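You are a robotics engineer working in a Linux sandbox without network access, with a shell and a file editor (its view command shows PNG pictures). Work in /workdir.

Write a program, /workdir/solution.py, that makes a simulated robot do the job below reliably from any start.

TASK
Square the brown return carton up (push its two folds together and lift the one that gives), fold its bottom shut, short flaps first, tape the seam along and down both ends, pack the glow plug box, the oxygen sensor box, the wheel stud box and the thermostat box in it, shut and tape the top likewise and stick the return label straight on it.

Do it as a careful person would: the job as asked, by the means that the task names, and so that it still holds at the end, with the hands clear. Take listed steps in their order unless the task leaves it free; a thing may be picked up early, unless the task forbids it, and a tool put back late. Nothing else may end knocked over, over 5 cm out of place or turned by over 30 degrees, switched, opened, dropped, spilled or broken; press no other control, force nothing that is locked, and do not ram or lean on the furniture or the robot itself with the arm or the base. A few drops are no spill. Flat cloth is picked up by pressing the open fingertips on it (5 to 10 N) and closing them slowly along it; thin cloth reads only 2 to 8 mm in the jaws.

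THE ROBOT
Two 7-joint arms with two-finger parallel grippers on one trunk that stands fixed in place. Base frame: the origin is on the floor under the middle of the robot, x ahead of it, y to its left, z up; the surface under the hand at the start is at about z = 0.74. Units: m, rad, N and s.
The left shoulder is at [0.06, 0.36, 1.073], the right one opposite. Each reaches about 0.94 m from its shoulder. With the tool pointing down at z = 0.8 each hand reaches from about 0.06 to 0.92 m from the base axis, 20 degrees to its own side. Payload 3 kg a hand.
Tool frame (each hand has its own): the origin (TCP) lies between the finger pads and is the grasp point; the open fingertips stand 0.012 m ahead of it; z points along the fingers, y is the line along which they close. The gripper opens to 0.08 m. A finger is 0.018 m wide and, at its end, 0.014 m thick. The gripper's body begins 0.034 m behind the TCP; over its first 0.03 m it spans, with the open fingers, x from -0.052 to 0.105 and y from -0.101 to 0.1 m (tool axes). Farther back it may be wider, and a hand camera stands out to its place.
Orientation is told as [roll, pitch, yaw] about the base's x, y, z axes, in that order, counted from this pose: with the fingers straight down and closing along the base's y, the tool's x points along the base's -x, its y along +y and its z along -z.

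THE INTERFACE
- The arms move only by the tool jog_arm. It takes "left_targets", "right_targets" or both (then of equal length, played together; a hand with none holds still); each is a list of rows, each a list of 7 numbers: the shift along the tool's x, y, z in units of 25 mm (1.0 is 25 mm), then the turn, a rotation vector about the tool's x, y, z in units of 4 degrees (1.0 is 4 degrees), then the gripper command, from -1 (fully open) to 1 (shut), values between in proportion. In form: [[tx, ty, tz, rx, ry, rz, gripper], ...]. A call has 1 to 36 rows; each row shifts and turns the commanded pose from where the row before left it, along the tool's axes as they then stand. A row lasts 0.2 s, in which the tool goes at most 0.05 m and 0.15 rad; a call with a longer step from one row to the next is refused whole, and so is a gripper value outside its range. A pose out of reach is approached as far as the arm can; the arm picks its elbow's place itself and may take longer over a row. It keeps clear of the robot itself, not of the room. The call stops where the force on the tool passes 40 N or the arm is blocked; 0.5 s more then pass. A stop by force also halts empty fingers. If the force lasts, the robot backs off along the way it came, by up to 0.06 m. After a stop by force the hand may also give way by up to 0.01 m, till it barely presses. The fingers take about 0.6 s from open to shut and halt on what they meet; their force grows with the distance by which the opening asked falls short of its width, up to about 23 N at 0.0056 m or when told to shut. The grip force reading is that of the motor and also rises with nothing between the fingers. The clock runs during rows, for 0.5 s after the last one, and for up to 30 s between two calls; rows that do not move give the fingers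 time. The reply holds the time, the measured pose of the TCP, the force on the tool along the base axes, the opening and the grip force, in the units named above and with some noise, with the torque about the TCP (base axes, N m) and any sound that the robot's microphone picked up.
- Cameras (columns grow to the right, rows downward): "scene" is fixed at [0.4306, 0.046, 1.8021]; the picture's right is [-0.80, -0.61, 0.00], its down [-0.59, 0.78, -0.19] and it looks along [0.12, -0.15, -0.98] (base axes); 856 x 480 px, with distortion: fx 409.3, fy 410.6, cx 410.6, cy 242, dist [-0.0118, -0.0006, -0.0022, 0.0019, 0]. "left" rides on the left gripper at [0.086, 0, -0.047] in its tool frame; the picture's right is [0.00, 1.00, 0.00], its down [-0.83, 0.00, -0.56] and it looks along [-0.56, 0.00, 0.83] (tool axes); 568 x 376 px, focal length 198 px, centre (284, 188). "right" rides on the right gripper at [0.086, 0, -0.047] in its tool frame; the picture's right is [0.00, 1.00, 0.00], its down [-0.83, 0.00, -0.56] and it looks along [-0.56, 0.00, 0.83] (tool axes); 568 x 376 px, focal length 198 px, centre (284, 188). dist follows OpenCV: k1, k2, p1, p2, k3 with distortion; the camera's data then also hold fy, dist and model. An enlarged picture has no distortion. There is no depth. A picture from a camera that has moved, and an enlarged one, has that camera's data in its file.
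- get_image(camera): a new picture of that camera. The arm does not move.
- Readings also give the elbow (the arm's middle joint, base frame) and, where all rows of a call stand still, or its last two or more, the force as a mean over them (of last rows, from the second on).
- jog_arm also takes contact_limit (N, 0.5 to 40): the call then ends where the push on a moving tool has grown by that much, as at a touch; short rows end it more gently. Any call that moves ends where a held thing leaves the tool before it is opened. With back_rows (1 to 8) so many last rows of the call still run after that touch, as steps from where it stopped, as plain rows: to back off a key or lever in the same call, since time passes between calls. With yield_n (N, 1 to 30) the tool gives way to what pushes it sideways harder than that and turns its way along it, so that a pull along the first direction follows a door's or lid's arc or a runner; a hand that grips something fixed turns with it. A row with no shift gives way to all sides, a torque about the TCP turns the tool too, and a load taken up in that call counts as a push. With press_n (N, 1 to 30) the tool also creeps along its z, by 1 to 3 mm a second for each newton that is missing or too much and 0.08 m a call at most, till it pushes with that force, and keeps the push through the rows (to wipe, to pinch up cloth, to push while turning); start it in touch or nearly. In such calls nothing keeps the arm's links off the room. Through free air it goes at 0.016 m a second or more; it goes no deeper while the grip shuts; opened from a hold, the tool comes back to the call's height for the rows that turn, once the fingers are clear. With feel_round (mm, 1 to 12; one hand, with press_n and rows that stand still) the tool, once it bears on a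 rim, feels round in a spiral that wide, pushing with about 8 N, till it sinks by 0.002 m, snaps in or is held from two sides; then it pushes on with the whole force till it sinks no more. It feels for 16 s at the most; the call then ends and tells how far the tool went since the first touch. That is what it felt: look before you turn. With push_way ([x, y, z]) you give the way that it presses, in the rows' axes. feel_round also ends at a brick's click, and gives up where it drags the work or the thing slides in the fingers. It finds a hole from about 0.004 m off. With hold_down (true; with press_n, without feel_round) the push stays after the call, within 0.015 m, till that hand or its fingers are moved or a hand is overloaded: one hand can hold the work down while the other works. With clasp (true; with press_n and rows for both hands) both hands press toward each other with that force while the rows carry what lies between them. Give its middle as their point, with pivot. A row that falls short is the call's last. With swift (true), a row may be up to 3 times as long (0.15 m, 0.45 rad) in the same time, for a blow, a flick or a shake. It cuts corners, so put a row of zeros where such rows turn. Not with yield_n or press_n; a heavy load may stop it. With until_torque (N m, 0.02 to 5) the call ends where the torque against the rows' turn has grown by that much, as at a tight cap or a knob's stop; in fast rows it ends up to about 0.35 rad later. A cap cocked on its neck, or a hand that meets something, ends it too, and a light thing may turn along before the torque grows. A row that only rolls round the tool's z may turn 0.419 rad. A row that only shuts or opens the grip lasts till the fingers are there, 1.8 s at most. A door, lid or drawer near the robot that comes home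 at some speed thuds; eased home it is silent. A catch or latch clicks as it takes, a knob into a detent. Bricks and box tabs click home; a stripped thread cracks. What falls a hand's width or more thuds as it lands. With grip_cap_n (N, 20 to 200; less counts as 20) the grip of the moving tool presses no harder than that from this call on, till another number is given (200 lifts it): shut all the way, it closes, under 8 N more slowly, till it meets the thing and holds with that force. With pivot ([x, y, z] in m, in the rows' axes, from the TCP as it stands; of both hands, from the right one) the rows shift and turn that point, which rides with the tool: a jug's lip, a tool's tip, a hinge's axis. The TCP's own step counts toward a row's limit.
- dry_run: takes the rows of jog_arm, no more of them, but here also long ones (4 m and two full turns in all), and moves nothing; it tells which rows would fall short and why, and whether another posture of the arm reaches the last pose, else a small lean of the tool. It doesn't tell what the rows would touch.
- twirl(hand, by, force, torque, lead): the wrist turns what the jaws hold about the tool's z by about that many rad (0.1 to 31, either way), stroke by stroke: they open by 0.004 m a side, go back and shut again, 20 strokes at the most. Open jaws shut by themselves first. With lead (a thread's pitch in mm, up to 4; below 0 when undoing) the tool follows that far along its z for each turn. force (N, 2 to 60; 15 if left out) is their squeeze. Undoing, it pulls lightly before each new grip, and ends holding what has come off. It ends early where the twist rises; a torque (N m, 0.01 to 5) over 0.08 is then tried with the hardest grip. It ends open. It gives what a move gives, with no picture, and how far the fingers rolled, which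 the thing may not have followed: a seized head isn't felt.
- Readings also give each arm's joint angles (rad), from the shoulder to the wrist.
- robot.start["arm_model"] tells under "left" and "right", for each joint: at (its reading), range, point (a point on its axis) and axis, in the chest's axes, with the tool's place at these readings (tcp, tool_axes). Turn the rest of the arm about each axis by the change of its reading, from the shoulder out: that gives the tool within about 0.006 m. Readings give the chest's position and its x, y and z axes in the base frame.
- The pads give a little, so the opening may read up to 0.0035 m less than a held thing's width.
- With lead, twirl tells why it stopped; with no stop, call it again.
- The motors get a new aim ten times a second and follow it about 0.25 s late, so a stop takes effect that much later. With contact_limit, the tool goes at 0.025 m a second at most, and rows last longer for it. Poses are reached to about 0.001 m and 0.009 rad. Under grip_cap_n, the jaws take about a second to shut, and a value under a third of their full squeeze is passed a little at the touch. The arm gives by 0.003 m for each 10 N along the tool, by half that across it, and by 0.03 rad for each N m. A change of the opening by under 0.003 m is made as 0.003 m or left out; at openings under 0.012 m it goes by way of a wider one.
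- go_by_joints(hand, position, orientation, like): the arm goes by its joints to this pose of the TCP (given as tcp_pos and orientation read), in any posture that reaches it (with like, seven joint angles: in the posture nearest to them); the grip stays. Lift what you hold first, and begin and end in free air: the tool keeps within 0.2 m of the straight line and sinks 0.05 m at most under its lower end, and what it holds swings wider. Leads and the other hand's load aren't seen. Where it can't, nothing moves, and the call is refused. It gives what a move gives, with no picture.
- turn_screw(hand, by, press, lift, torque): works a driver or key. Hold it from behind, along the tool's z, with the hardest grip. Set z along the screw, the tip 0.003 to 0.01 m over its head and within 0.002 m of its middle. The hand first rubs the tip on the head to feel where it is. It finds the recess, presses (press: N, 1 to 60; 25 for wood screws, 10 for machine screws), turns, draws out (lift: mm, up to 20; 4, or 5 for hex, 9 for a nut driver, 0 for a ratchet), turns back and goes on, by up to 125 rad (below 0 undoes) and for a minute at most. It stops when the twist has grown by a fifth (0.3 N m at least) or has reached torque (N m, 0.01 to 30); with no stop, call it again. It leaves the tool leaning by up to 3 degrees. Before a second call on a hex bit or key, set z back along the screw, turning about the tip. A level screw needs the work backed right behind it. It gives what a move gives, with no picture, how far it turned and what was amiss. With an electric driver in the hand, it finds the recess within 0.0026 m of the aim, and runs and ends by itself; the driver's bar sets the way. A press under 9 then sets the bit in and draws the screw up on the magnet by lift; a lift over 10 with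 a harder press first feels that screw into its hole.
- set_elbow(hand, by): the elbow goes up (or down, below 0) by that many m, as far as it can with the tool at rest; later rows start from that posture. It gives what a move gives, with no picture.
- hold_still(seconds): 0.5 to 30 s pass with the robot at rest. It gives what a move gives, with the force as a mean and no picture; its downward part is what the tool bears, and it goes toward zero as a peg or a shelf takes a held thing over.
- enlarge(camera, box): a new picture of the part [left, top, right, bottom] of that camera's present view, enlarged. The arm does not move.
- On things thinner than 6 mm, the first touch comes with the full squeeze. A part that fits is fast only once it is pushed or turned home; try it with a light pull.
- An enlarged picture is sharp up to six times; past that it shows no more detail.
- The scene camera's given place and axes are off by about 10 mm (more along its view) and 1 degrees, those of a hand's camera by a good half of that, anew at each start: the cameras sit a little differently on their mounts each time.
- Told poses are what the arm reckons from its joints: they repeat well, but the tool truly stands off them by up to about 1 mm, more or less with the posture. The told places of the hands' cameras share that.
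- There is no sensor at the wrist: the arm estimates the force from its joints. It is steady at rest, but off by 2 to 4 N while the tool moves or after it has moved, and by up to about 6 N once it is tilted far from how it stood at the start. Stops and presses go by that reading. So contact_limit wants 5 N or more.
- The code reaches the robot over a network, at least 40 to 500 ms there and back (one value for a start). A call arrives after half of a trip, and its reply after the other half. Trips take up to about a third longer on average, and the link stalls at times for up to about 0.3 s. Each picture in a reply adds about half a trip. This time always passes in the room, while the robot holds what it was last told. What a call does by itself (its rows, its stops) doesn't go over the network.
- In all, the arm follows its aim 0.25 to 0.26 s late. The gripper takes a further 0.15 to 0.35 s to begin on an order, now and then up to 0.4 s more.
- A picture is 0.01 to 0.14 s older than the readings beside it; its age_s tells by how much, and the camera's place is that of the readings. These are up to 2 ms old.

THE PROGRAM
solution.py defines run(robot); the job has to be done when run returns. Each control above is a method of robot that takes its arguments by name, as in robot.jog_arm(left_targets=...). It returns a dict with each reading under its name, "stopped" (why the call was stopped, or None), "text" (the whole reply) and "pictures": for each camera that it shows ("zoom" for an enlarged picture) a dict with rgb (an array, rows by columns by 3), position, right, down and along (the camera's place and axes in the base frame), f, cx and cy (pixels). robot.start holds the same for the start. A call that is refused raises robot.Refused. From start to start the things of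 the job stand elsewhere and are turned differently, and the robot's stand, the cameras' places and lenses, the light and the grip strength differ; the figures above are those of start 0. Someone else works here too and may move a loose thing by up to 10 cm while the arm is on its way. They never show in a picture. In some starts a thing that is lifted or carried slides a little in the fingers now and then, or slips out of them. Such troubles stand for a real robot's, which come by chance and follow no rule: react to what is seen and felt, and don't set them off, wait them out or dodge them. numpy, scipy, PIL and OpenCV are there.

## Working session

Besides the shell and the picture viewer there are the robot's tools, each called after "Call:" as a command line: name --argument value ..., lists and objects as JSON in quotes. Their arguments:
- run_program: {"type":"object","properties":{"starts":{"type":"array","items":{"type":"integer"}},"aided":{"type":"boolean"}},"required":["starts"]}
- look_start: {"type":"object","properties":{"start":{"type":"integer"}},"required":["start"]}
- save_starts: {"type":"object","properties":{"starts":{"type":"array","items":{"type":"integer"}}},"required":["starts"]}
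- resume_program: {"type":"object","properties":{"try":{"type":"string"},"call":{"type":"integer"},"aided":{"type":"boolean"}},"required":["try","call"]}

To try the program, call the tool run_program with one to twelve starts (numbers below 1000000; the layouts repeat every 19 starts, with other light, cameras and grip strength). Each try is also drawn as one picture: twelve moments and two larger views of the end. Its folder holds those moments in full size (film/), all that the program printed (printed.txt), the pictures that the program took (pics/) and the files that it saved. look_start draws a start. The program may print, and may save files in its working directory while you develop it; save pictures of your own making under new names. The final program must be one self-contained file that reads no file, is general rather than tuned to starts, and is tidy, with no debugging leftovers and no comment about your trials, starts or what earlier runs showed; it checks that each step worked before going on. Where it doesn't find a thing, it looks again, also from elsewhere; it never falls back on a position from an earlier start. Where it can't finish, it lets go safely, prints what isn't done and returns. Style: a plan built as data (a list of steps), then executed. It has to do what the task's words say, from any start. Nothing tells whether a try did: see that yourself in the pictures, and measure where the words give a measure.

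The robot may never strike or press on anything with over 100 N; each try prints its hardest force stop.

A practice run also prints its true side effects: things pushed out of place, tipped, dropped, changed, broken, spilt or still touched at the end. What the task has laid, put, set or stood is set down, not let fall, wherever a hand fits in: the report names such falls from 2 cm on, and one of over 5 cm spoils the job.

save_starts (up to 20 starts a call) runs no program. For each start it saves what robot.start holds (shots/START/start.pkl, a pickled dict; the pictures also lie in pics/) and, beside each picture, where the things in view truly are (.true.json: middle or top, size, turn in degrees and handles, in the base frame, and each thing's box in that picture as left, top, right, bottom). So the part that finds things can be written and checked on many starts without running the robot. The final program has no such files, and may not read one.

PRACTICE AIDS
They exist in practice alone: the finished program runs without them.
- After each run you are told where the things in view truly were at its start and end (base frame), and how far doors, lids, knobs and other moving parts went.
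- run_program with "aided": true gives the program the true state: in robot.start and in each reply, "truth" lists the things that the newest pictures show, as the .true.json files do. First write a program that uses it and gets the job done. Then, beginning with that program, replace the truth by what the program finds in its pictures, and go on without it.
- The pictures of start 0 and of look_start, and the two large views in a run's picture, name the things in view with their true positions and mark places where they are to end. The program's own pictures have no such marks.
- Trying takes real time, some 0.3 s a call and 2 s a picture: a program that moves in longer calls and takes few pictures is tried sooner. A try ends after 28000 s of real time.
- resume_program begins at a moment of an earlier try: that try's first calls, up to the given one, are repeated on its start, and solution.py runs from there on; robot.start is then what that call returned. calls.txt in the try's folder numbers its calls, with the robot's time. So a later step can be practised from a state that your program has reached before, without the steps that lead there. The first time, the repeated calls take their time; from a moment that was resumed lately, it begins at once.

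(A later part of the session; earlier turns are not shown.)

Call:
run_program --starts '[248,252,253,254,255,257,258,259,260,261,263,265]' --aided true

```text
start 248: the program ran to its end; ended at 1208 s after 716 calls; force stops 0; side effects: none; picture: runs/108_start248/film.png
truly, at the start (base frame, m): brown return carton middle [0.7, -0.065, 0.742], turned -90.0 degrees; glow plug box middle [0.552, 0.184, 0.754], turned 175.0 degrees; brown return carton inside top [0.655, -0.065, 0.828], turned -90.0 degrees; oxygen sensor box middle [0.688, 0.144, 0.762], turned -120.0 degrees; wheel stud box middle [0.594, 0.322, 0.76], turned -155.0 degrees; thermostat box middle [0.68, 0.349, 0.765], turned -151.0 degrees; return label middle [0.805, 0.195, 0.815], turned -90.0 degrees; brown return carton back bottom flap middle [0.606, -0.235, 0.752], turned to 0.0 degrees (shut 90.0, open 0.0); brown return carton front bottom flap middle [0.606, -0.065, 0.742], turned to 0.0 degrees (shut 90.0, open 0.0); brown return carton left bottom flap middle [0.61, -0.03, 0.749], turned to 0.0 degrees (shut 90.0, open 0.0); brown return carton back wall middle [0.7, -0.235, 0.752], turned to 178.0 degrees (shut 90.0, open 0.0); brown return carton left wall middle [0.7, -0.03, 0.749], turned to 2.0 degrees (shut 90.0, open 0.0); brown return carton back top flap middle [0.794, -0.235, 0.752], turned to 0.0 degrees (shut 90.0, open 0.0); label feeder middle [0.831, 0.195, 0.777], turned -90.0 degrees; brown return carton front top flap middle [0.794, -0.065, 0.742], turned to 0.0 degrees (shut 90.0, open 0.0); brown return carton left top flap middle [0.79, -0.03, 0.749], turned to 0.0 degrees (shut 90.0, open 0.0)
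truly, at the end (base frame, m): brown return carton middle [0.705, -0.154, 0.792], turned -83.0 degrees; return label middle [0.576, -0.17, 0.845], turned -173.0 degrees
truly, parts that move: brown return carton back bottom flap turns from 90 (shut) to 0 (open) degrees: 0 at the start, 0 to 90.3 on the way, 90 at the end; brown return carton front bottom flap turns from 90 (shut) to 0 (open) degrees: 0 at the start, 0 to 90.3 on the way, 90 at the end; brown return carton left bottom flap turns from 90 (shut) to 0 (open) degrees: 0 at the start, -1.4 to 147.4 on the way, 89.7 at the end; brown return carton back wall turns from 90 (shut) to 0 (open) degrees: 178 at the start, 46 to 178 on the way, 92.2 at the end; brown return carton left wall turns from 90 (shut) to 0 (open) degrees: 2 at the start, 2 to 134 on the way, 87.8 at the end; brown return carton back top flap turns from 90 (shut) to 0 (open) degrees: 0 at the start, -95.2 to 90.3 on the way, 90.2 at the end; brown return carton front top flap turns from 90 (shut) to 0 (open) degrees: 0 at the start, -76.1 to 90.3 on the way, 90.2 at the end; brown return carton left top flap turns from 90 (shut) to 0 (open) degrees: 0 at the start, -83.5 to 101.3 on the way, 89.9 at the end

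start 252: the program ran to its end; ended at 1450 s after 790 calls; force stops 0; side effects: none; picture: runs/108_start252/film.png
truly, at the start (base frame, m): brown return carton middle [0.683, -0.201, 0.742], turned -89.0 degrees; glow plug box middle [0.507, 0.062, 0.754], turned 46.0 degrees; brown return carton inside top [0.638, -0.202, 0.828], turned -89.0 degrees; oxygen sensor box middle [0.744, -0.025, 0.762], turned -5.0 degrees; wheel stud box middle [0.539, 0.178, 0.76], turned -129.0 degrees; thermostat box middle [0.621, 0.009, 0.765], turned 96.0 degrees; return label middle [0.729, 0.139, 0.815], turned -117.0 degrees; brown return carton back bottom flap middle [0.593, -0.374, 0.752], turned to 0.0 degrees (shut 90.0, open 0.0); brown return carton back wall middle [0.687, -0.371, 0.752], turned to 178.0 degrees (shut 90.0, open 0.0); brown return carton front bottom flap middle [0.589, -0.204, 0.742], turned to 0.0 degrees (shut 90.0, open 0.0); label feeder middle [0.752, 0.127, 0.777], turned -117.0 degrees; brown return carton left bottom flap middle [0.592, -0.168, 0.749], turned to 0.0 degrees (shut 90.0, open 0.0); brown return carton left wall middle [0.682, -0.166, 0.749], turned to 2.0 degrees (shut 90.0, open 0.0); brown return carton back top flap middle [0.781, -0.369, 0.752], turned to 0.0 degrees (shut 90.0, open 0.0); brown return carton front top flap middle [0.777, -0.199, 0.742], turned to 0.0 degrees (shut 90.0, open 0.0); brown return carton left top flap middle [0.772, -0.164, 0.749], turned to 0.0 degrees (shut 90.0, open 0.0)
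truly, at the end (base frame, m): brown return carton middle [0.669, -0.189, 0.792], turned -83.0 degrees; return label middle [0.542, -0.203, 0.845], turned -173.0 degrees
truly, parts that move: brown return carton back bottom flap turns from 90 (shut) to 0 (open) degrees: 0 at the start, 0 to 90.3 on the way, 90 at the end; brown return carton back wall turns from 90 (shut) to 0 (open) degrees: 178 at the start, 45.5 to 178 on the way, 92.2 at the end; brown return carton front bottom flap turns from 90 (shut) to 0 (open) degrees: 0 at the start, 0 to 90.3 on the way, 90 at the end; brown return carton left bottom flap turns from 90 (shut) to 0 (open) degrees: 0 at the start, -1.5 to 144.9 on the way, 89.7 at the end; brown return carton left wall turns from 90 (shut) to 0 (open) degrees: 2 at the start, 2 to 134.5 on the way, 87.8 at the end; brown return carton back top flap turns from 90 (shut) to 0 (open) degrees: 0 at the start, -94.8 to 90.3 on the way, 90.2 at the end; brown return carton front top flap turns from 90 (shut) to 0 (open) degrees: 0 at the start, -73.1 to 90.3 on the way, 90.1 at the end; brown return carton left top flap turns from 90 (shut) to 0 (open) degrees: 0 at the start, -83.9 to 101.6 on the way, 89.9 at the end

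start 253: the program ran to its end; ended at 1338 s after 764 calls; force stops 0; side effects: none; picture: runs/108_start253/film.png
truly, at the start (base frame, m): brown return carton middle [0.404, -0.193, 0.742], turned -87.0 degrees; glow plug box middle [0.305, 0.076, 0.754], turned 73.0 degrees; brown return carton inside top [0.36, -0.196, 0.828], turned -87.0 degrees; oxygen sensor box middle [0.425, 0.05, 0.762], turned -93.0 degrees; wheel stud box middle [0.359, 0.182, 0.76], turned -179.0 degrees; thermostat box middle [0.408, 0.255, 0.765], turned 1.0 degrees; return label middle [0.555, 0.095, 0.815], turned -90.0 degrees; brown return carton back top flap middle [0.508, -0.357, 0.752], turned to 0.0 degrees (shut 90.0, open 0.0); label feeder middle [0.581, 0.095, 0.777], turned -90.0 degrees; brown return carton back wall middle [0.415, -0.363, 0.752], turned to 178.0 degrees (shut 90.0, open 0.0); brown return carton front top flap middle [0.498, -0.187, 0.742], turned to 0.0 degrees (shut 90.0, open 0.0); brown return carton left top flap middle [0.492, -0.153, 0.749], turned to 0.0 degrees (shut 90.0, open 0.0); red tape gun middle [0.463, -0.588, 0.769], turned 5.0 degrees; brown return carton back bottom flap middle [0.321, -0.368, 0.752], turned to 0.0 degrees (shut 90.0, open 0.0); leaflet middle [0.829, -0.25, 0.873], turned -90.0 degrees; brown return carton left wall middle [0.402, -0.158, 0.749], turned to 2.0 degrees (shut 90.0, open 0.0)
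truly, at the end (base frame, m): brown return carton middle [0.579, -0.226, 0.792], turned -89.0 degrees; return label middle [0.452, -0.228, 0.845], turned -179.0 degrees; red tape gun middle [0.467, -0.587, 0.769], turned 6.0 degrees; brown return carton right top flap middle [0.493, -0.31, 0.839], turned to 89.9 degrees (shut 90.0, open 0.0); brown return carton right wall middle [0.495, -0.353, 0.792], turned to 87.8 degrees (shut 90.0, open 0.0); brown return carton back top flap middle [0.449, -0.235, 0.843], turned to 90.2 degrees (shut 90.0, open 0.0); brown return carton back wall middle [0.406, -0.236, 0.792], turned to 92.2 degrees (shut 90.0, open 0.0)
truly, parts that move: brown return carton back top flap turns from 90 (shut) to 0 (open) degrees: 0 at the start, -94.8 to 90.3 on the way, 90.2 at the end; brown return carton back wall turns from 90 (shut) to 0 (open) degrees: 178 at the start, 46.8 to 178 on the way, 92.2 at the end; brown return carton front top flap turns from 90 (shut) to 0 (open) degrees: 0 at the start, -72.9 to 90.3 on the way, 90.2 at the end; brown return carton left top flap turns from 90 (shut) to 0 (open) degrees: 0 at the start, -82.2 to 99.2 on the way, 89.9 at the end; brown return carton back bottom flap turns from 90 (shut) to 0 (open) degrees: 0 at the start, 0 to 90.3 on the way, 90 at the end; brown return carton left wall turns from 90 (shut) to 0 (open) degrees: 2 at the start, 2 to 133.2 on the way, 87.8 at the end; brown return carton left bottom flap turns from 90 (shut) to 0 (open) degrees: 0 at the start, -0.8 to 144.7 on the way, 89.7 at the end; brown return carton front bottom flap turns from 90 (shut) to 0 (open) degrees: 0 at the start, 0 to 90.3 on the way, 90 at the end

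start 254: the program ran to its end; ended at 1340 s after 746 calls; force stops 0; side effects: none; picture: runs/108_start254/film.png
truly, at the start (base frame, m): glow plug box middle [0.407, -0.154, 0.754], turned 36.0 degrees; brown return carton inside top [0.586, -0.09, 0.828], turned -91.0 degrees; oxygen sensor box middle [0.484, 0.095, 0.762], turned -94.0 degrees; wheel stud box middle [0.397, 0.2, 0.76], turned -68.0 degrees; thermostat box middle [0.423, -0.03, 0.765], turned -48.0 degrees; return label middle [0.632, 0.117, 0.815], turned -69.0 degrees; brown return carton back wall middle [0.627, -0.261, 0.752], turned to 178.0 degrees (shut 90.0, open 0.0); brown return carton back bottom flap middle [0.533, -0.259, 0.752], turned to 0.0 degrees (shut 90.0, open 0.0); label feeder middle [0.656, 0.126, 0.777], turned -69.0 degrees; brown return carton back top flap middle [0.721, -0.263, 0.752], turned to 0.0 degrees (shut 90.0, open 0.0); brown return carton front bottom flap middle [0.537, -0.089, 0.742], turned to 0.0 degrees (shut 90.0, open 0.0); brown return carton left wall middle [0.632, -0.056, 0.749], turned to 2.0 degrees (shut 90.0, open 0.0); brown return carton left bottom flap middle [0.542, -0.054, 0.749], turned to 0.0 degrees (shut 90.0, open 0.0); brown return carton front top flap middle [0.725, -0.093, 0.742], turned to 0.0 degrees (shut 90.0, open 0.0); brown return carton left top flap middle [0.722, -0.058, 0.749], turned to 0.0 degrees (shut 90.0, open 0.0); leaflet middle [0.907, -0.165, 0.873], turned -89.0 degrees
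truly, at the end (base frame, m): brown return carton middle [0.645, -0.213, 0.792], turned -82.0 degrees; return label middle [0.519, -0.225, 0.845], turned -172.0 degrees; brown return carton right top flap middle [0.569, -0.305, 0.839], turned to 89.9 degrees (shut 90.0, open 0.0); brown return carton right wall middle [0.575, -0.348, 0.792], turned to 88.1 degrees (shut 90.0, open 0.0); brown return carton back top flap middle [0.517, -0.236, 0.843], turned to 90.2 degrees (shut 90.0, open 0.0)
truly, parts that move: brown return carton back wall turns from 90 (shut) to 0 (open) degrees: 178 at the start, 46.4 to 178 on the way, 91.9 at the end; brown return carton back bottom flap turns from 90 (shut) to 0 (open) degrees: 0 at the start, 0 to 90.3 on the way, 90 at the end; brown return carton back top flap turns from 90 (shut) to 0 (open) degrees: 0 at the start, -95.3 to 90.3 on the way, 90.2 at the end; brown return carton front bottom flap turns from 90 (shut) to 0 (open) degrees: 0 at the start, 0 to 90.3 on the way, 90 at the end; brown return carton left wall turns from 90 (shut) to 0 (open) degrees: 2 at the start, 2 to 133.6 on the way, 88.1 at the end; brown return carton left bottom flap turns from 90 (shut) to 0 (open) degrees: 0 at the start, -2.2 to 149.9 on the way, 89.7 at the end; brown return carton front top flap turns from 90 (shut) to 0 (open) degrees: 0 at the start, -75.7 to 90.3 on the way, 90.1 at the end; brown return carton left top flap turns from 90 (shut) to 0 (open) degrees: 0 at the start, -83.5 to 101.3 on the way, 89.9 at the end

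start 255: the program ran to its end; ended at 1292 s after 769 calls; force stops 0; side effects: none; picture: runs/108_start255/film.png
truly, at the start (base frame, m): brown return carton middle [0.742, -0.166, 0.742], turned -93.0 degrees; glow plug box middle [0.603, 0.112, 0.754], turned -115.0 degrees; brown return carton inside top [0.698, -0.164, 0.828], turned -93.0 degrees; oxygen sensor box middle [0.635, 0.235, 0.762], turned -16.0 degrees; wheel stud box middle [0.738, 0.109, 0.76], turned 43.0 degrees; thermostat box middle [0.726, 0.011, 0.765], turned -116.0 degrees; return label middle [0.874, 0.045, 0.815], turned -105.0 degrees; brown return carton back bottom flap middle [0.64, -0.331, 0.752], turned to 0.0 degrees (shut 90.0, open 0.0); brown return carton back wall middle [0.734, -0.336, 0.752], turned to 178.0 degrees (shut 90.0, open 0.0); brown return carton front bottom flap middle [0.649, -0.161, 0.742], turned to 0.0 degrees (shut 90.0, open 0.0); brown return carton left bottom flap middle [0.654, -0.126, 0.749], turned to 0.0 degrees (shut 90.0, open 0.0); brown return carton left wall middle [0.744, -0.131, 0.749], turned to 2.0 degrees (shut 90.0, open 0.0); brown return carton back top flap middle [0.827, -0.341, 0.752], turned to 0.0 degrees (shut 90.0, open 0.0); red tape gun middle [0.757, -0.531, 0.769], turned 12.0 degrees; brown return carton front top flap middle [0.836, -0.171, 0.742], turned to 0.0 degrees (shut 90.0, open 0.0)
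truly, at the end (base frame, m): brown return carton middle [0.717, -0.124, 0.792], turned -82.0 degrees; return label middle [0.589, -0.141, 0.845], turned -172.0 degrees
truly, parts that move: brown return carton back bottom flap turns from 90 (shut) to 0 (open) degrees: 0 at the start, 0 to 90.3 on the way, 90 at the end; brown return carton back wall turns from 90 (shut) to 0 (open) degrees: 178 at the start, 46.2 to 178 on the way, 92 at the end; brown return carton front bottom flap turns from 90 (shut) to 0 (open) degrees: 0 at the start, 0 to 90.3 on the way, 90 at the end; brown return carton left bottom flap turns from 90 (shut) to 0 (open) degrees: 0 at the start, -0.9 to 145.9 on the way, 89.7 at the end; brown return carton left wall turns from 90 (shut) to 0 (open) degrees: 2 at the start, 2 to 133.8 on the way, 88 at the end; brown return carton back top flap turns from 90 (shut) to 0 (open) degrees: 0 at the start, -97.4 to 90.3 on the way, 90.2 at the end; brown return carton front top flap turns from 90 (shut) to 0 (open) degrees: 0 at the start, -77.5 to 90.3 on the way, 90.1 at the end; brown return carton left top flap turns from 90 (shut) to 0 (open) degrees: 0 at the start, -82.3 to 100.2 on the way, 89.9 at the end

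start 257: the program ran to its end; ended at 1373 s after 771 calls; force stops 1, the hardest at 40 N; side effects: none; picture: runs/108_start257/film.png
truly, at the start (base frame, m): brown return carton middle [0.69, -0.203, 0.742], turned -74.0 degrees; glow plug box middle [0.593, 0.064, 0.754], turned -88.0 degrees; brown return carton inside top [0.647, -0.216, 0.828], turned -74.0 degrees; oxygen sensor box middle [0.706, 0.0, 0.762], turned 163.0 degrees; wheel stud box middle [0.717, 0.093, 0.76], turned 92.0 degrees; thermostat box middle [0.681, 0.289, 0.765], turned 15.0 degrees; return label middle [0.83, 0.093, 0.815], turned -88.0 degrees; brown return carton front bottom flap middle [0.6, -0.23, 0.742], turned to 0.0 degrees (shut 90.0, open 0.0); brown return carton back bottom flap middle [0.648, -0.393, 0.752], turned to 0.0 degrees (shut 90.0, open 0.0); brown return carton left bottom flap middle [0.594, -0.195, 0.749], turned to 0.0 degrees (shut 90.0, open 0.0); brown return carton left wall middle [0.68, -0.169, 0.749], turned to 2.0 degrees (shut 90.0, open 0.0); brown return carton back wall middle [0.738, -0.366, 0.752], turned to 178.0 degrees (shut 90.0, open 0.0); brown return carton left top flap middle [0.766, -0.144, 0.749], turned to 0.0 degrees (shut 90.0, open 0.0); label feeder middle [0.856, 0.094, 0.777], turned -88.0 degrees; brown return carton front top flap middle [0.78, -0.176, 0.742], turned to 0.0 degrees (shut 90.0, open 0.0); brown return carton back top flap middle [0.828, -0.339, 0.752], turned to 0.0 degrees (shut 90.0, open 0.0)
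truly, at the end (base frame, m): brown return carton middle [0.714, -0.154, 0.792], turned -82.0 degrees; return label middle [0.585, -0.171, 0.845], turned -171.0 degrees
truly, parts that move: brown return carton front bottom flap turns from 90 (shut) to 0 (open) degrees: 0 at the start, 0 to 90.3 on the way, 90 at the end; brown return carton back bottom flap turns from 90 (shut) to 0 (open) degrees: 0 at the start, -0.1 to 90.3 on the way, 90 at the end; brown return carton left bottom flap turns from 90 (shut) to 0 (open) degrees: 0 at the start, -1.5 to 142.7 on the way, 89.7 at the end; brown return carton left wall turns from 90 (shut) to 0 (open) degrees: 2 at the start, 2 to 134.5 on the way, 88.3 at the end; brown return carton back wall turns from 90 (shut) to 0 (open) degrees: 178 at the start, 45.5 to 178 on the way, 91.7 at the end; brown return carton left top flap turns from 90 (shut) to 0 (open) degrees: 0 at the start, -82.6 to 100 on the way, 89.9 at the end; brown return carton front top flap turns from 90 (shut) to 0 (open) degrees: 0 at the start, -74.4 to 90.3 on the way, 90.1 at the end; brown return carton back top flap turns from 90 (shut) to 0 (open) degrees: 0 at the start, -95 to 90.3 on the way, 90.1 at the end

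start 258: the program ran to its end; ended at 1313 s after 697 calls; force stops 0; side effects: none; picture: runs/108_start258/film.png
truly, at the start (base frame, m): brown return carton middle [0.447, -0.119, 0.742], turned -76.0 degrees; glow plug box middle [0.549, 0.073, 0.754], turned 160.0 degrees; brown return carton inside top [0.404, -0.129, 0.828], turned -76.0 degrees; oxygen sensor box middle [0.541, 0.168, 0.762], turned 164.0 degrees; wheel stud box middle [0.408, 0.153, 0.76], turned 14.0 degrees; thermostat box middle [0.533, 0.304, 0.765], turned -162.0 degrees; return label middle [0.689, 0.082, 0.815], turned -118.0 degrees; brown return carton back top flap middle [0.579, -0.261, 0.752], turned to 0.0 degrees (shut 90.0, open 0.0); brown return carton back wall middle [0.488, -0.284, 0.752], turned to 178.0 degrees (shut 90.0, open 0.0); brown return carton back bottom flap middle [0.397, -0.306, 0.752], turned to 0.0 degrees (shut 90.0, open 0.0); brown return carton front top flap middle [0.539, -0.096, 0.742], turned to 0.0 degrees (shut 90.0, open 0.0); brown return carton left top flap middle [0.527, -0.063, 0.749], turned to 0.0 degrees (shut 90.0, open 0.0); brown return carton left wall middle [0.439, -0.085, 0.749], turned to 2.0 degrees (shut 90.0, open 0.0); red tape gun middle [0.633, -0.507, 0.769], turned 32.0 degrees; brown return carton front bottom flap middle [0.356, -0.141, 0.742], turned to 0.0 degrees (shut 90.0, open 0.0); label feeder middle [0.712, 0.069, 0.777], turned -118.0 degrees
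truly, at the end (base frame, m): brown return carton middle [0.634, -0.238, 0.792], turned -87.0 degrees; return label middle [0.507, -0.246, 0.845], turned -176.0 degrees; brown return carton right top flap middle [0.551, -0.325, 0.839], turned to 89.9 degrees (shut 90.0, open 0.0); brown return carton right wall middle [0.555, -0.368, 0.792], turned to 87.8 degrees (shut 90.0, open 0.0); brown return carton back top flap middle [0.504, -0.252, 0.843], turned to 90.2 degrees (shut 90.0, open 0.0); brown return carton back wall middle [0.461, -0.254, 0.792], turned to 92.2 degrees (shut 90.0, open 0.0)
truly, parts that move: brown return carton back top flap turns from 90 (shut) to 0 (open) degrees: 0 at the start, -94.1 to 90.3 on the way, 90.2 at the end; brown return carton back wall turns from 90 (shut) to 0 (open) degrees: 178 at the start, 45.4 to 178 on the way, 92.2 at the end; brown return carton back bottom flap turns from 90 (shut) to 0 (open) degrees: 0 at the start, 0 to 90.3 on the way, 90 at the end; brown return carton front top flap turns from 90 (shut) to 0 (open) degrees: 0 at the start, -70.9 to 90.3 on the way, 90.1 at the end; brown return carton left top flap turns from 90 (shut) to 0 (open) degrees: 0 at the start, -84.4 to 98.4 on the way, 89.9 at the end; brown return carton left wall turns from 90 (shut) to 0 (open) degrees: 2 at the start, 2 to 134.6 on the way, 87.8 at the end; brown return carton front bottom flap turns from 90 (shut) to 0 (open) degrees: 0 at the start, 0 to 90.3 on the way, 90 at the end; brown return carton left bottom flap turns from 90 (shut) to 0 (open) degrees: 0 at the start, -1.6 to 147.6 on the way, 89.7 at the end

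start 259: the program ran to its end; ended at 1235 s after 723 calls; force stops 0; side effects: none; picture: runs/108_start259/film.png
truly, at the start (base frame, m): brown return carton middle [0.596, -0.26, 0.742], turned -98.0 degrees; glow plug box middle [0.579, 0.056, 0.754], turned -21.0 degrees; brown return carton inside top [0.552, -0.253, 0.828], turned -98.0 degrees; oxygen sensor box middle [0.533, 0.187, 0.762], turned 28.0 degrees; wheel stud box middle [0.679, -0.04, 0.76], turned 98.0 degrees; thermostat box middle [0.667, 0.234, 0.765], turned -20.0 degrees; return label middle [0.792, 0.004, 0.815], turned -116.0 degrees; brown return carton back wall middle [0.571, -0.428, 0.752], turned to 178.0 degrees (shut 90.0, open 0.0); brown return carton left wall middle [0.601, -0.225, 0.749], turned to 2.0 degrees (shut 90.0, open 0.0); brown return carton back bottom flap middle [0.479, -0.414, 0.752], turned to 0.0 degrees (shut 90.0, open 0.0); brown return carton front bottom flap middle [0.503, -0.246, 0.742], turned to 0.0 degrees (shut 90.0, open 0.0); label feeder middle [0.815, -0.007, 0.777], turned -116.0 degrees; brown return carton left bottom flap middle [0.512, -0.212, 0.749], turned to 0.0 degrees (shut 90.0, open 0.0); brown return carton back top flap middle [0.664, -0.442, 0.752], turned to 0.0 degrees (shut 90.0, open 0.0); brown return carton front top flap middle [0.689, -0.274, 0.742], turned to 0.0 degrees (shut 90.0, open 0.0); brown return carton left top flap middle [0.69, -0.238, 0.749], turned to 0.0 degrees (shut 90.0, open 0.0)
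truly, at the end (base frame, m): brown return carton middle [0.659, -0.17, 0.792], turned -83.0 degrees; return label middle [0.529, -0.185, 0.845], turned -172.0 degrees
truly, parts that move: brown return carton back wall turns from 90 (shut) to 0 (open) degrees: 178 at the start, 46 to 178 on the way, 91.7 at the end; brown return carton left wall turns from 90 (shut) to 0 (open) degrees: 2 at the start, 2 to 134 on the way, 88.3 at the end; brown return carton back bottom flap turns from 90 (shut) to 0 (open) degrees: 0 at the start, 0 to 90.3 on the way, 90 at the end; brown return carton front bottom flap turns from 90 (shut) to 0 (open) degrees: 0 at the start, 0 to 90.3 on the way, 90 at the end; brown return carton left bottom flap turns from 90 (shut) to 0 (open) degrees: 0 at the start, -0.7 to 146.8 on the way, 89.7 at the end; brown return carton back top flap turns from 90 (shut) to 0 (open) degrees: 0 at the start, -95.1 to 90.3 on the way, 90.2 at the end; brown return carton front top flap turns from 90 (shut) to 0 (open) degrees: 0 at the start, -75.4 to 90.3 on the way, 90.1 at the end; brown return carton left top flap turns from 90 (shut) to 0 (open) degrees: 0 at the start, -82.2 to 99.3 on the way, 89.9 at the end

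start 260: the program ran to its end; ended at 1335 s after 843 calls; force stops 0; side effects: none; picture: runs/108_start260/film.png
truly, at the start (base frame, m): glow plug box middle [0.691, 0.306, 0.754], turned -58.0 degrees; brown return carton inside top [0.66, -0.141, 0.828], turned -113.0 degrees; oxygen sensor box middle [0.644, 0.052, 0.762], turned 179.0 degrees; wheel stud box middle [0.585, 0.16, 0.76], turned -109.0 degrees; thermostat box middle [0.715, 0.186, 0.765], turned -84.0 degrees; return label middle [0.851, 0.106, 0.815], turned -86.0 degrees; brown return carton back bottom flap middle [0.55, -0.279, 0.752], turned to 0.0 degrees (shut 90.0, open 0.0); brown return carton front bottom flap middle [0.615, -0.122, 0.742], turned to 0.0 degrees (shut 90.0, open 0.0); brown return carton back wall middle [0.636, -0.315, 0.752], turned to 178.0 degrees (shut 90.0, open 0.0); brown return carton left bottom flap middle [0.632, -0.091, 0.749], turned to 0.0 degrees (shut 90.0, open 0.0); brown return carton right bottom flap middle [0.54, -0.313, 0.745], turned to -0.0 degrees (shut 90.0, open 0.0); brown return carton left wall middle [0.715, -0.126, 0.749], turned to 2.0 degrees (shut 90.0, open 0.0); brown return carton back top flap middle [0.723, -0.351, 0.752], turned to 0.0 degrees (shut 90.0, open 0.0); brown return carton front top flap middle [0.788, -0.194, 0.742], turned to 0.0 degrees (shut 90.0, open 0.0); brown return carton left top flap middle [0.798, -0.16, 0.749], turned to 0.0 degrees (shut 90.0, open 0.0); label feeder middle [0.877, 0.108, 0.777], turned -86.0 degrees
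truly, at the end (base frame, m): brown return carton middle [0.728, -0.144, 0.792], turned -82.0 degrees; return label middle [0.601, -0.16, 0.845], turned -172.0 degrees
truly, parts that move: brown return carton back bottom flap turns from 90 (shut) to 0 (open) degrees: 0 at the start, 0 to 90.3 on the way, 90 at the end; brown return carton front bottom flap turns from 90 (shut) to 0 (open) degrees: 0 at the start, 0 to 90.3 on the way, 90 at the end; brown return carton back wall turns from 90 (shut) to 0 (open) degrees: 178 at the start, 46 to 178 on the way, 91.2 at the end; brown return carton left bottom flap turns from 90 (shut) to 0 (open) degrees: 0 at the start, -1.1 to 145.1 on the way, 89.7 at the end; brown return carton right bottom flap turns from 90 (shut) to 0 (open) degrees: -0 at the start, -0 to 144.8 on the way, 89.7 at the end; brown return carton left wall turns from 90 (shut) to 0 (open) degrees: 2 at the start, 2 to 134 on the way, 88.8 at the end; brown return carton back top flap turns from 90 (shut) to 0 (open) degrees: 0 at the start, -94.2 to 90.3 on the way, 90.2 at the end; brown return carton front top flap turns from 90 (shut) to 0 (open) degrees: 0 at the start, -69.9 to 90.3 on the way, 90.2 at the end

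start 261: the program ran to its end; ended at 1199 s after 713 calls; force stops 0; side effects: none; picture: runs/108_start261/film.png
truly, at the start (base frame, m): brown return carton middle [0.567, -0.111, 0.742], turned -81.0 degrees; glow plug box middle [0.603, 0.12, 0.754], turned -102.0 degrees; brown return carton inside top [0.523, -0.118, 0.828], turned -81.0 degrees; oxygen sensor box middle [0.524, 0.293, 0.762], turned -149.0 degrees; wheel stud box middle [0.646, 0.28, 0.76], turned -98.0 degrees; thermostat box middle [0.512, 0.183, 0.765], turned 178.0 degrees; return label middle [0.737, 0.144, 0.815], turned -100.0 degrees; brown return carton back top flap middle [0.687, -0.264, 0.752], turned to 0.0 degrees (shut 90.0, open 0.0); brown return carton back wall middle [0.594, -0.279, 0.752], turned to 178.0 degrees (shut 90.0, open 0.0); brown return carton front top flap middle [0.66, -0.097, 0.742], turned to 0.0 degrees (shut 90.0, open 0.0); brown return carton left top flap middle [0.651, -0.062, 0.749], turned to 0.0 degrees (shut 90.0, open 0.0); brown return carton left wall middle [0.562, -0.077, 0.749], turned to 2.0 degrees (shut 90.0, open 0.0); brown return carton back bottom flap middle [0.501, -0.294, 0.752], turned to 0.0 degrees (shut 90.0, open 0.0); brown return carton front bottom flap middle [0.475, -0.126, 0.742], turned to 0.0 degrees (shut 90.0, open 0.0); brown return carton left bottom flap middle [0.473, -0.091, 0.749], turned to 0.0 degrees (shut 90.0, open 0.0); label feeder middle [0.763, 0.139, 0.777], turned -100.0 degrees
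truly, at the end (base frame, m): brown return carton middle [0.668, -0.172, 0.792], turned -80.0 degrees; return label middle [0.541, -0.191, 0.845], turned -170.0 degrees
truly, parts that move: brown return carton back top flap turns from 90 (shut) to 0 (open) degrees: 0 at the start, -94.8 to 90.3 on the way, 90.2 at the end; brown return carton back wall turns from 90 (shut) to 0 (open) degrees: 178 at the start, 45.4 to 178 on the way, 90.6 at the end; brown return carton front top flap turns from 90 (shut) to 0 (open) degrees: 0 at the start, -73.3 to 90.3 on the way, 90.2 at the end; brown return carton left top flap turns from 90 (shut) to 0 (open) degrees: 0 at the start, -81.2 to 103.9 on the way, 89.9 at the end; brown return carton left wall turns from 90 (shut) to 0 (open) degrees: 2 at the start, 2 to 134.6 on the way, 89.4 at the end; brown return carton back bottom flap turns from 90 (shut) to 0 (open) degrees: 0 at the start, 0 to 90.3 on the way, 90 at the end; brown return carton front bottom flap turns from 90 (shut) to 0 (open) degrees: 0 at the start, 0 to 90.3 on the way, 90 at the end; brown return carton left bottom flap turns from 90 (shut) to 0 (open) degrees: 0 at the start, -0.7 to 141.1 on the way, 89.7 at the end

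start 263: the program ran to its end; ended at 1196 s after 723 calls; force stops 0; side effects: none; picture: runs/108_start263/film.png
truly, at the start (base frame, m): brown return carton middle [0.597, -0.182, 0.742], turned -89.0 degrees; glow plug box middle [0.622, 0.156, 0.754], turned -122.0 degrees; brown return carton inside top [0.552, -0.183, 0.828], turned -89.0 degrees; oxygen sensor box middle [0.657, 0.015, 0.762], turned -176.0 degrees; wheel stud box middle [0.697, 0.277, 0.76], turned -57.0 degrees; thermostat box middle [0.534, 0.049, 0.765], turned 1.0 degrees; return label middle [0.771, 0.076, 0.815], turned -74.0 degrees; brown return carton back bottom flap middle [0.507, -0.353, 0.752], turned to 0.0 degrees (shut 90.0, open 0.0); brown return carton front bottom flap middle [0.503, -0.184, 0.742], turned to 0.0 degrees (shut 90.0, open 0.0); brown return carton left bottom flap middle [0.506, -0.148, 0.749], turned to 0.0 degrees (shut 90.0, open 0.0); brown return carton back wall middle [0.6, -0.352, 0.752], turned to 178.0 degrees (shut 90.0, open 0.0); brown return carton left wall middle [0.596, -0.147, 0.749], turned to 2.0 degrees (shut 90.0, open 0.0); brown return carton back top flap middle [0.694, -0.35, 0.752], turned to 0.0 degrees (shut 90.0, open 0.0); brown return carton front top flap middle [0.691, -0.18, 0.742], turned to 0.0 degrees (shut 90.0, open 0.0); brown return carton left top flap middle [0.686, -0.145, 0.749], turned to 0.0 degrees (shut 90.0, open 0.0); label feeder middle [0.796, 0.083, 0.777], turned -74.0 degrees
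truly, at the end (base frame, m): brown return carton middle [0.658, -0.188, 0.792], turned -82.0 degrees; return label middle [0.531, -0.207, 0.845], turned -173.0 degrees; brown return carton right top flap middle [0.581, -0.281, 0.839], turned to 89.9 degrees (shut 90.0, open 0.0)
truly, parts that move: brown return carton back bottom flap turns from 90 (shut) to 0 (open) degrees: 0 at the start, 0 to 90.3 on the way, 90 at the end; brown return carton front bottom flap turns from 90 (shut) to 0 (open) degrees: 0 at the start, 0 to 90.3 on the way, 90 at the end; brown return carton left bottom flap turns from 90 (shut) to 0 (open) degrees: 0 at the start, -1.1 to 145.1 on the way, 89.7 at the end; brown return carton back wall turns from 90 (shut) to 0 (open) degrees: 178 at the start, 45.9 to 178 on the way, 92.2 at the end; brown return carton left wall turns from 90 (shut) to 0 (open) degrees: 2 at the start, 2 to 134.1 on the way, 87.8 at the end; brown return carton back top flap turns from 90 (shut) to 0 (open) degrees: 0 at the start, -95.9 to 90.3 on the way, 90.2 at the end; brown return carton front top flap turns from 90 (shut) to 0 (open) degrees: 0 at the start, -74.8 to 90.3 on the way, 90.2 at the end; brown return carton left top flap turns from 90 (shut) to 0 (open) degrees: 0 at the start, -81.5 to 102.4 on the way, 89.9 at the end

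start 265: the program ran to its end; ended at 321 s after 251 calls; force stops 0; side effects: none; picture: runs/108_start265/film.png
truly, at the start (base frame, m): brown return carton middle [0.715, -0.202, 0.742], turned -88.0 degrees; glow plug box middle [0.56, -0.023, 0.754], turned 100.0 degrees; brown return carton inside top [0.671, -0.203, 0.828], turned -88.0 degrees; oxygen sensor box middle [0.707, 0.001, 0.762], turned -104.0 degrees; wheel stud box middle [0.623, 0.236, 0.76], turned -153.0 degrees; thermostat box middle [0.721, 0.183, 0.765], turned -163.0 degrees; return label middle [0.829, 0.089, 0.815], turned -117.0 degrees; brown return carton back bottom flap middle [0.626, -0.374, 0.752], turned to 0.0 degrees (shut 90.0, open 0.0); brown return carton front bottom flap middle [0.622, -0.204, 0.742], turned to 0.0 degrees (shut 90.0, open 0.0); brown return carton left bottom flap middle [0.625, -0.169, 0.749], turned to 0.0 degrees (shut 90.0, open 0.0); brown return carton right bottom flap middle [0.631, -0.409, 0.745], turned to -0.0 degrees (shut 90.0, open 0.0); brown return carton back wall middle [0.72, -0.372, 0.752], turned to 178.0 degrees (shut 90.0, open 0.0); brown return carton left wall middle [0.714, -0.167, 0.749], turned to 2.0 degrees (shut 90.0, open 0.0); label feeder middle [0.852, 0.077, 0.777], turned -117.0 degrees; brown return carton back top flap middle [0.814, -0.369, 0.752], turned to 0.0 degrees (shut 90.0, open 0.0)
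truly, at the end (base frame, m): brown return carton middle [0.715, -0.202, 0.742], turned -88.0 degrees; glow plug box middle [0.796, 0.279, 0.754], turned 54.0 degrees; brown return carton inside top [0.671, -0.203, 0.828], turned -88.0 degrees; oxygen sensor box middle [0.748, 0.077, 0.762], turned -105.0 degrees; wheel stud box middle [0.623, 0.236, 0.76], turned -153.0 degrees; thermostat box middle [0.897, 0.259, 0.765], turned -155.0 degrees; return label middle [0.829, 0.089, 0.815], turned -117.0 degrees
truly, parts that move: brown return carton back bottom flap turns from 90 (shut) to 0 (open) degrees: 0 at the start, 0 to 0 on the way, 0 at the end; brown return carton front bottom flap turns from 90 (shut) to 0 (open) degrees: 0 at the start, 0 to 0 on the way, 0 at the end; brown return carton left bottom flap turns from 90 (shut) to 0 (open) degrees: 0 at the start, 0 to 0 on the way, 0 at the end; brown return carton right bottom flap turns from 90 (shut) to 0 (open) degrees: -0 at the start, -0 to -0 on the way, -0 at the end; brown return carton back wall turns from 90 (shut) to 0 (open) degrees: 178 at the start, 178 to 178 on the way, 178 at the end; brown return carton left wall turns from 90 (shut) to 0 (open) degrees: 2 at the start, 2 to 2 on the way, 2 at the end; brown return carton back top flap turns from 90 (shut) to 0 (open) degrees: 0 at the start, 0 to 0 on the way, 0 at the end; brown return carton left top flap turns from 90 (shut) to 0 (open) degrees: 0 at the start, 0 to 0 on the way, 0 at the end
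```

```bash
cd /workdir; dev/OV | grep -v "F changed" | sed "s/('err.*//" | cut -c1-110 | awk '/^#####/{printf "\n%s\n",$0;next}{printf "%s; ",$0}' | cut -c1-1200
```

```text
##### 108_start248
label (array([ 5., -0., 0.]), np.float64(0.6)); END 716 t=1208; 
##### 108_start252
#51 MOVED glow plug box [ -5 -50 0] 0; #486 heard: thud | stopped in row 6 (left hand): the held thing left the tool; label (array([2., 1., 0.]), np.float64(0.3)); END 790 t=1450; 
##### 108_start253
#337 MOVED carton [12 2 0] 0; #359 stopped in row 4 (left hand): the held thing left the tool; #448 stopped in row 3 (left hand): the held thing left the tool; label (array([3., 2., 0.]), np.float64(0.6)); END 764 t=1338; 
##### 108_start254
TROUBLE the glow plug box was not where it had been seen; label (array([-1., 2., 0.]), np.float64(0.6)); END 746 t=1340; 
##### 108_start255
#195 MOVED carton [ 2 -12 0] -1; label (array([3., 1., 0.]), np.float64(0.1)); END 769 t=1292; 
##### 108_start257
#84 MOVED oxygen sensor box [53 1 0] -1; #87 stopped in row 1 (left hand): F passed its limit at 40 N ; label (array([ 2., -0., 0.]), np.float64(0.1)); END 771 t=1373; 
##### 108_start258
#327 MOVED carton [ 1 -11 0] -1; #334 MOVED carton [14 2 0] 0; label (array([4., 1., 0.]), np.float64(0.9)); END 697 t=1313; 
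##### 108_start259
#163 MOVED carton [ 2 -13 0] -1; label (array([ 3., -1., 0.]), np.float64(0.6)); END 723 t=1235; 
##### 108_start260
#264 stopped in row 33 (right hand): the held thing left the tool; #294 [58 37 27] yaw 66 tilt 3 ;  move_gun 0.056 0.06; #325 [ 0 1 29] yaw -16 tilt 1 ; #409 MOVED carton [16 4 0] -1; #431 stopped in row 4 (left hand): the held thing left the tool; #460 stopped in row 4 (left hand): the held thing left the tool; label (array([3., 2., 0.]), np.float64(0.2)); END 843 t=1335; 
##### 108_start261
#341 MOVED carton [-3 13 0] -1; label (array([2., 1., 0.]), np.float64(0.7)); END 713 t=1199; 
##### 108_start263
#602 the right forearm leant on something, up to 8 N; #603 the right forearm leant on something, up to 7 N; label (array([4., 1., 0.]), np.float64(-0.0)); END 723 t=1196; 
##### 108_start265
#52 MOVED oxygen sensor box [41 76 0] -1; TROUBLE the fingers did not get a proper hold; TROUBLE the oxygen sensor box was not where it had been seen; #126 stopped in row 1 (left hand): the held thing left the tool; TROUBLE there is no room to take the oxygen sensor box; TROUBLE there is no room to take the oxygen sensor box; TROUBLE there is no room to take the oxygen sensor box; TROUBLE there is no room to take the oxygen sensor box; RuntimeError: TIRED; END 251 t=321; 
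```

```bash
cd /workdir && sed -n 1,40p runs/108_start265/log.txt | sed 's/, /,/g; s/@@.*//' | cut -c1-170; W=170 dev/A 257 84 5 7;  W=170 dev/A 263 602 6 7
```

```text
== 0 check the cameras RESUME 1 t=1.1
left 315 right 354 == 1 find the things RESUME 21 t=14.3
== 2 choose where to work RESUME 46 t=31.1
station [ 0.615 -0.162] goal [0.01 0.08] 7 lying [ 0.03 -0.  ] 7
== 3 square the carton up RESUME 46 t=31.1
#52   MOVED oxygen sensor box [41 76  0] -1
#54 t=50 grip | l e=[0,1,0] F=[-1,0,0] g=0.0 
TROUBLE the fingers did not get a proper hold
#56   S trouble54 carton=[715,-202,742]/-88/0 glow=[560,-23,754]/100/0 oxygen=[748,77,762]/-105/0 thermostat=[721,183,765]/-163/0
#77   see oxygen sensor box hover room 15 NONE
TROUBLE the oxygen sensor box was not where it had been seen
#83   S trouble81 carton=[715,-202,742]/-88/0 glow=[560,-23,754]/100/0 oxygen=[748,77,762]/-105/0 thermostat=[721,183,765]/-163/0
#107 t=123 grip | l e=[0,0,-1] F=[0,-1,-2] g=41.2/18 
#111 t=131 set down | l e=[0,0,-1] F=[-1,0,-2] g=41.2/18 
#123 t=150 grip | l e=[0,1,-1] F=[0,1,0] g=54.8/18 
#126   !jog_arm stopped in row 1 (left hand): the held thing left the tool
TROUBLE a move was cut short: stopped in row 1 (left hand): the held thing left the tool; the commanded pose is now the measured one
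#128   S trouble126 carton=[715,-202,742]/-88/0 oxygen=[748,77,762]/-105/0 thermostat=[723,178,765]/-155/0
#153 t=190 grip | l e=[0,0,0] F=[-2,-1,-1] g=54.8/18 
#157 t=196 set down | l e=[1,-3,4] F=[-1,-2,5] g=54.8/18 
#169 t=216 grip | l e=[0,-1,1] F=[0,-1,0] g=54.8/18 
#173 t=222 set down | l e=[0,-1,1] F=[1,-1,-2] g=54.8/18 
#185 t=241 grip | l e=[0,-1,1] F=[-1,-1,-1] g=41.2/18 
#189 t=248 set down | l e=[0,-1,0] F=[-2,-1,-1] g=41.2/19 
TROUBLE there is no room to take the oxygen sensor box
#197   S trouble195 carton=[715,-202,742]/-88/0 oxygen=[748,77,762]/-105/0
TROUBLE there is no room to take the oxygen sensor box
#215   S trouble213 carton=[715,-202,742]/-88/0 oxygen=[748,77,762]/-105/0
TROUBLE there is no room to take the oxygen sensor box
#233   S trouble231 carton=[715,-202,742]/-88/0 oxygen=[748,77,762]/-105/0
TROUBLE there is no room to take the oxygen sensor box
 line 2204,in steps
    if not attempt(job,step): let_go(job); raise Trouble('GAVE UP')
           ~~~~~~~^^^^^^^^^^^
  File "solution.py",line 2077,in attempt
    tired(job,step,trouble)
    ~~~~~^^^^^^^^^^^^^^^^^^^^
  File "solution.py",line 2189,in tired
    if job.robot.seen.count(key) >= 4 and 'left the tool' not in str(trouble): raise RuntimeError('TIRED')
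                                                                               ^^^^^^^^^^^^^^^^^^^^^^^^^^^
--- 257
#54 t=60 grip | l e=[-1,1,0] F=[0,0,1] g=49.2/20 @@ [0.6,0.9,-0.3,1.4,0.4,0.8,-2.9]
#58   !jog_arm stopped in row 6 (left hand): F changed by as much as was asked
#58 t=66 set down | l e=[0,0,0] F=[0,-1,-1] g=49.2/20 @@ [0.6,0.8,-0.3,1.6,0.4,0.7,-3.0]
#70 t=88 grip | l e=[-1,1,-1] F=[0,-1,2] g=41.2/20 @@ [1.0,0.8,-0.5,1.9,0.6,0.6,-1.4]
#74 t=95 set down | l e=[0,0,-1] F=[0,0,3] g=41.2/19 @@ [0.9,0.6,-0.4,2.2,0.5,0.4,-2.2]
#84   MOVED oxygen sensor box [53  1  0] -1
#84   !jog_arm stopped in row 6 (left hand): F changed by as much as was asked
#86   S trouble84 carton=[690,-203,742]/-74/0 glow=[558,119,754]/-133/0 oxygen=[759,1,762]/162/0 wheel=[701,160,760]/92/0
#87   !jog_arm stopped in row 1 (left hand): F passed its limit at 40 N 
#113 t=164 grip | l e=[-1,0,0] F=[1,-1,1] g=52.2/20 @@ [0.2,1.1,0.5,1.2,-1.0,0.9,-2.4]
#117 t=172 set down | l e=[0,0,0] F=[0,-1,1] g=52.0/19 @@ [-0.2,1.0,0.4,1.5,-1.0,0.6,-2.7]
#134 t=201 press [0.014 0.011] | l e=[0,0,5] F=[-3,2,12] g=0.0 | r e=[0,0,8] F=[1,0,10] g=0.0 @@ [0.4,1.2,0.5,1.2,-0.7,0.8,-2.6] [-0.1,0.9,0.1,1.6,-0.1,0.7,-1.8]
--- 263
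#566 t=950 hold | l e=[0,-2,7] F=[-1,2,17] g=78.9 @@ [0.4,0.6,0.4,1.9,0.9,0.3,-1.6]
#568 t=959 beside | r e=[0,0,0] F=[-2,1,-3] g=21.9/28 @@ [-1.7,1.5,1.1,2.0,-2.3,-0.2,-1.7]
  wall d=0.0 F=3.0 True
  seam z=0.9 F=10.2 True  seam z=1.3 F=10.9 True  seam z=1.8 F=8.3 True
  seam z=1.0 F=9.9 True  seam z=1.2 F=8.9 True  seam z=1.2 F=10.5 True
#601 t=1014 hold | l e=[0,-3,4] F=[0,3,10] g=79.8 @@ [0.5,0.9,0.4,1.3,-0.4,1.0,-1.5]
#602   !jog_arm the right forearm leant on something,up to 8 N
#603   !jog_arm the right forearm leant on something,up to 7 N
  wall d=2.5 F=4.8 True
  took [1 1 1 1 1 1 1 1 1 1]
#615   !jog_arm heard: snap
#622 t=1056 set down | r e=[1,-1,1] F=[-1,3,2] g=21.9/28 @@ [1.6,-1.4,-2.0,1.8,-1.5,0.8,-0.0]
#634   top taped: [-0.  8.] 1 skew 4 err [ 2. -3.] -0.3 | btf=90 ftf=90 ltf=90 lw=88 rtf=90 fits ['*0.970','0.972','*0.969','0.942']
== 19 stick the label on RESUME 639 t=1081.3
```

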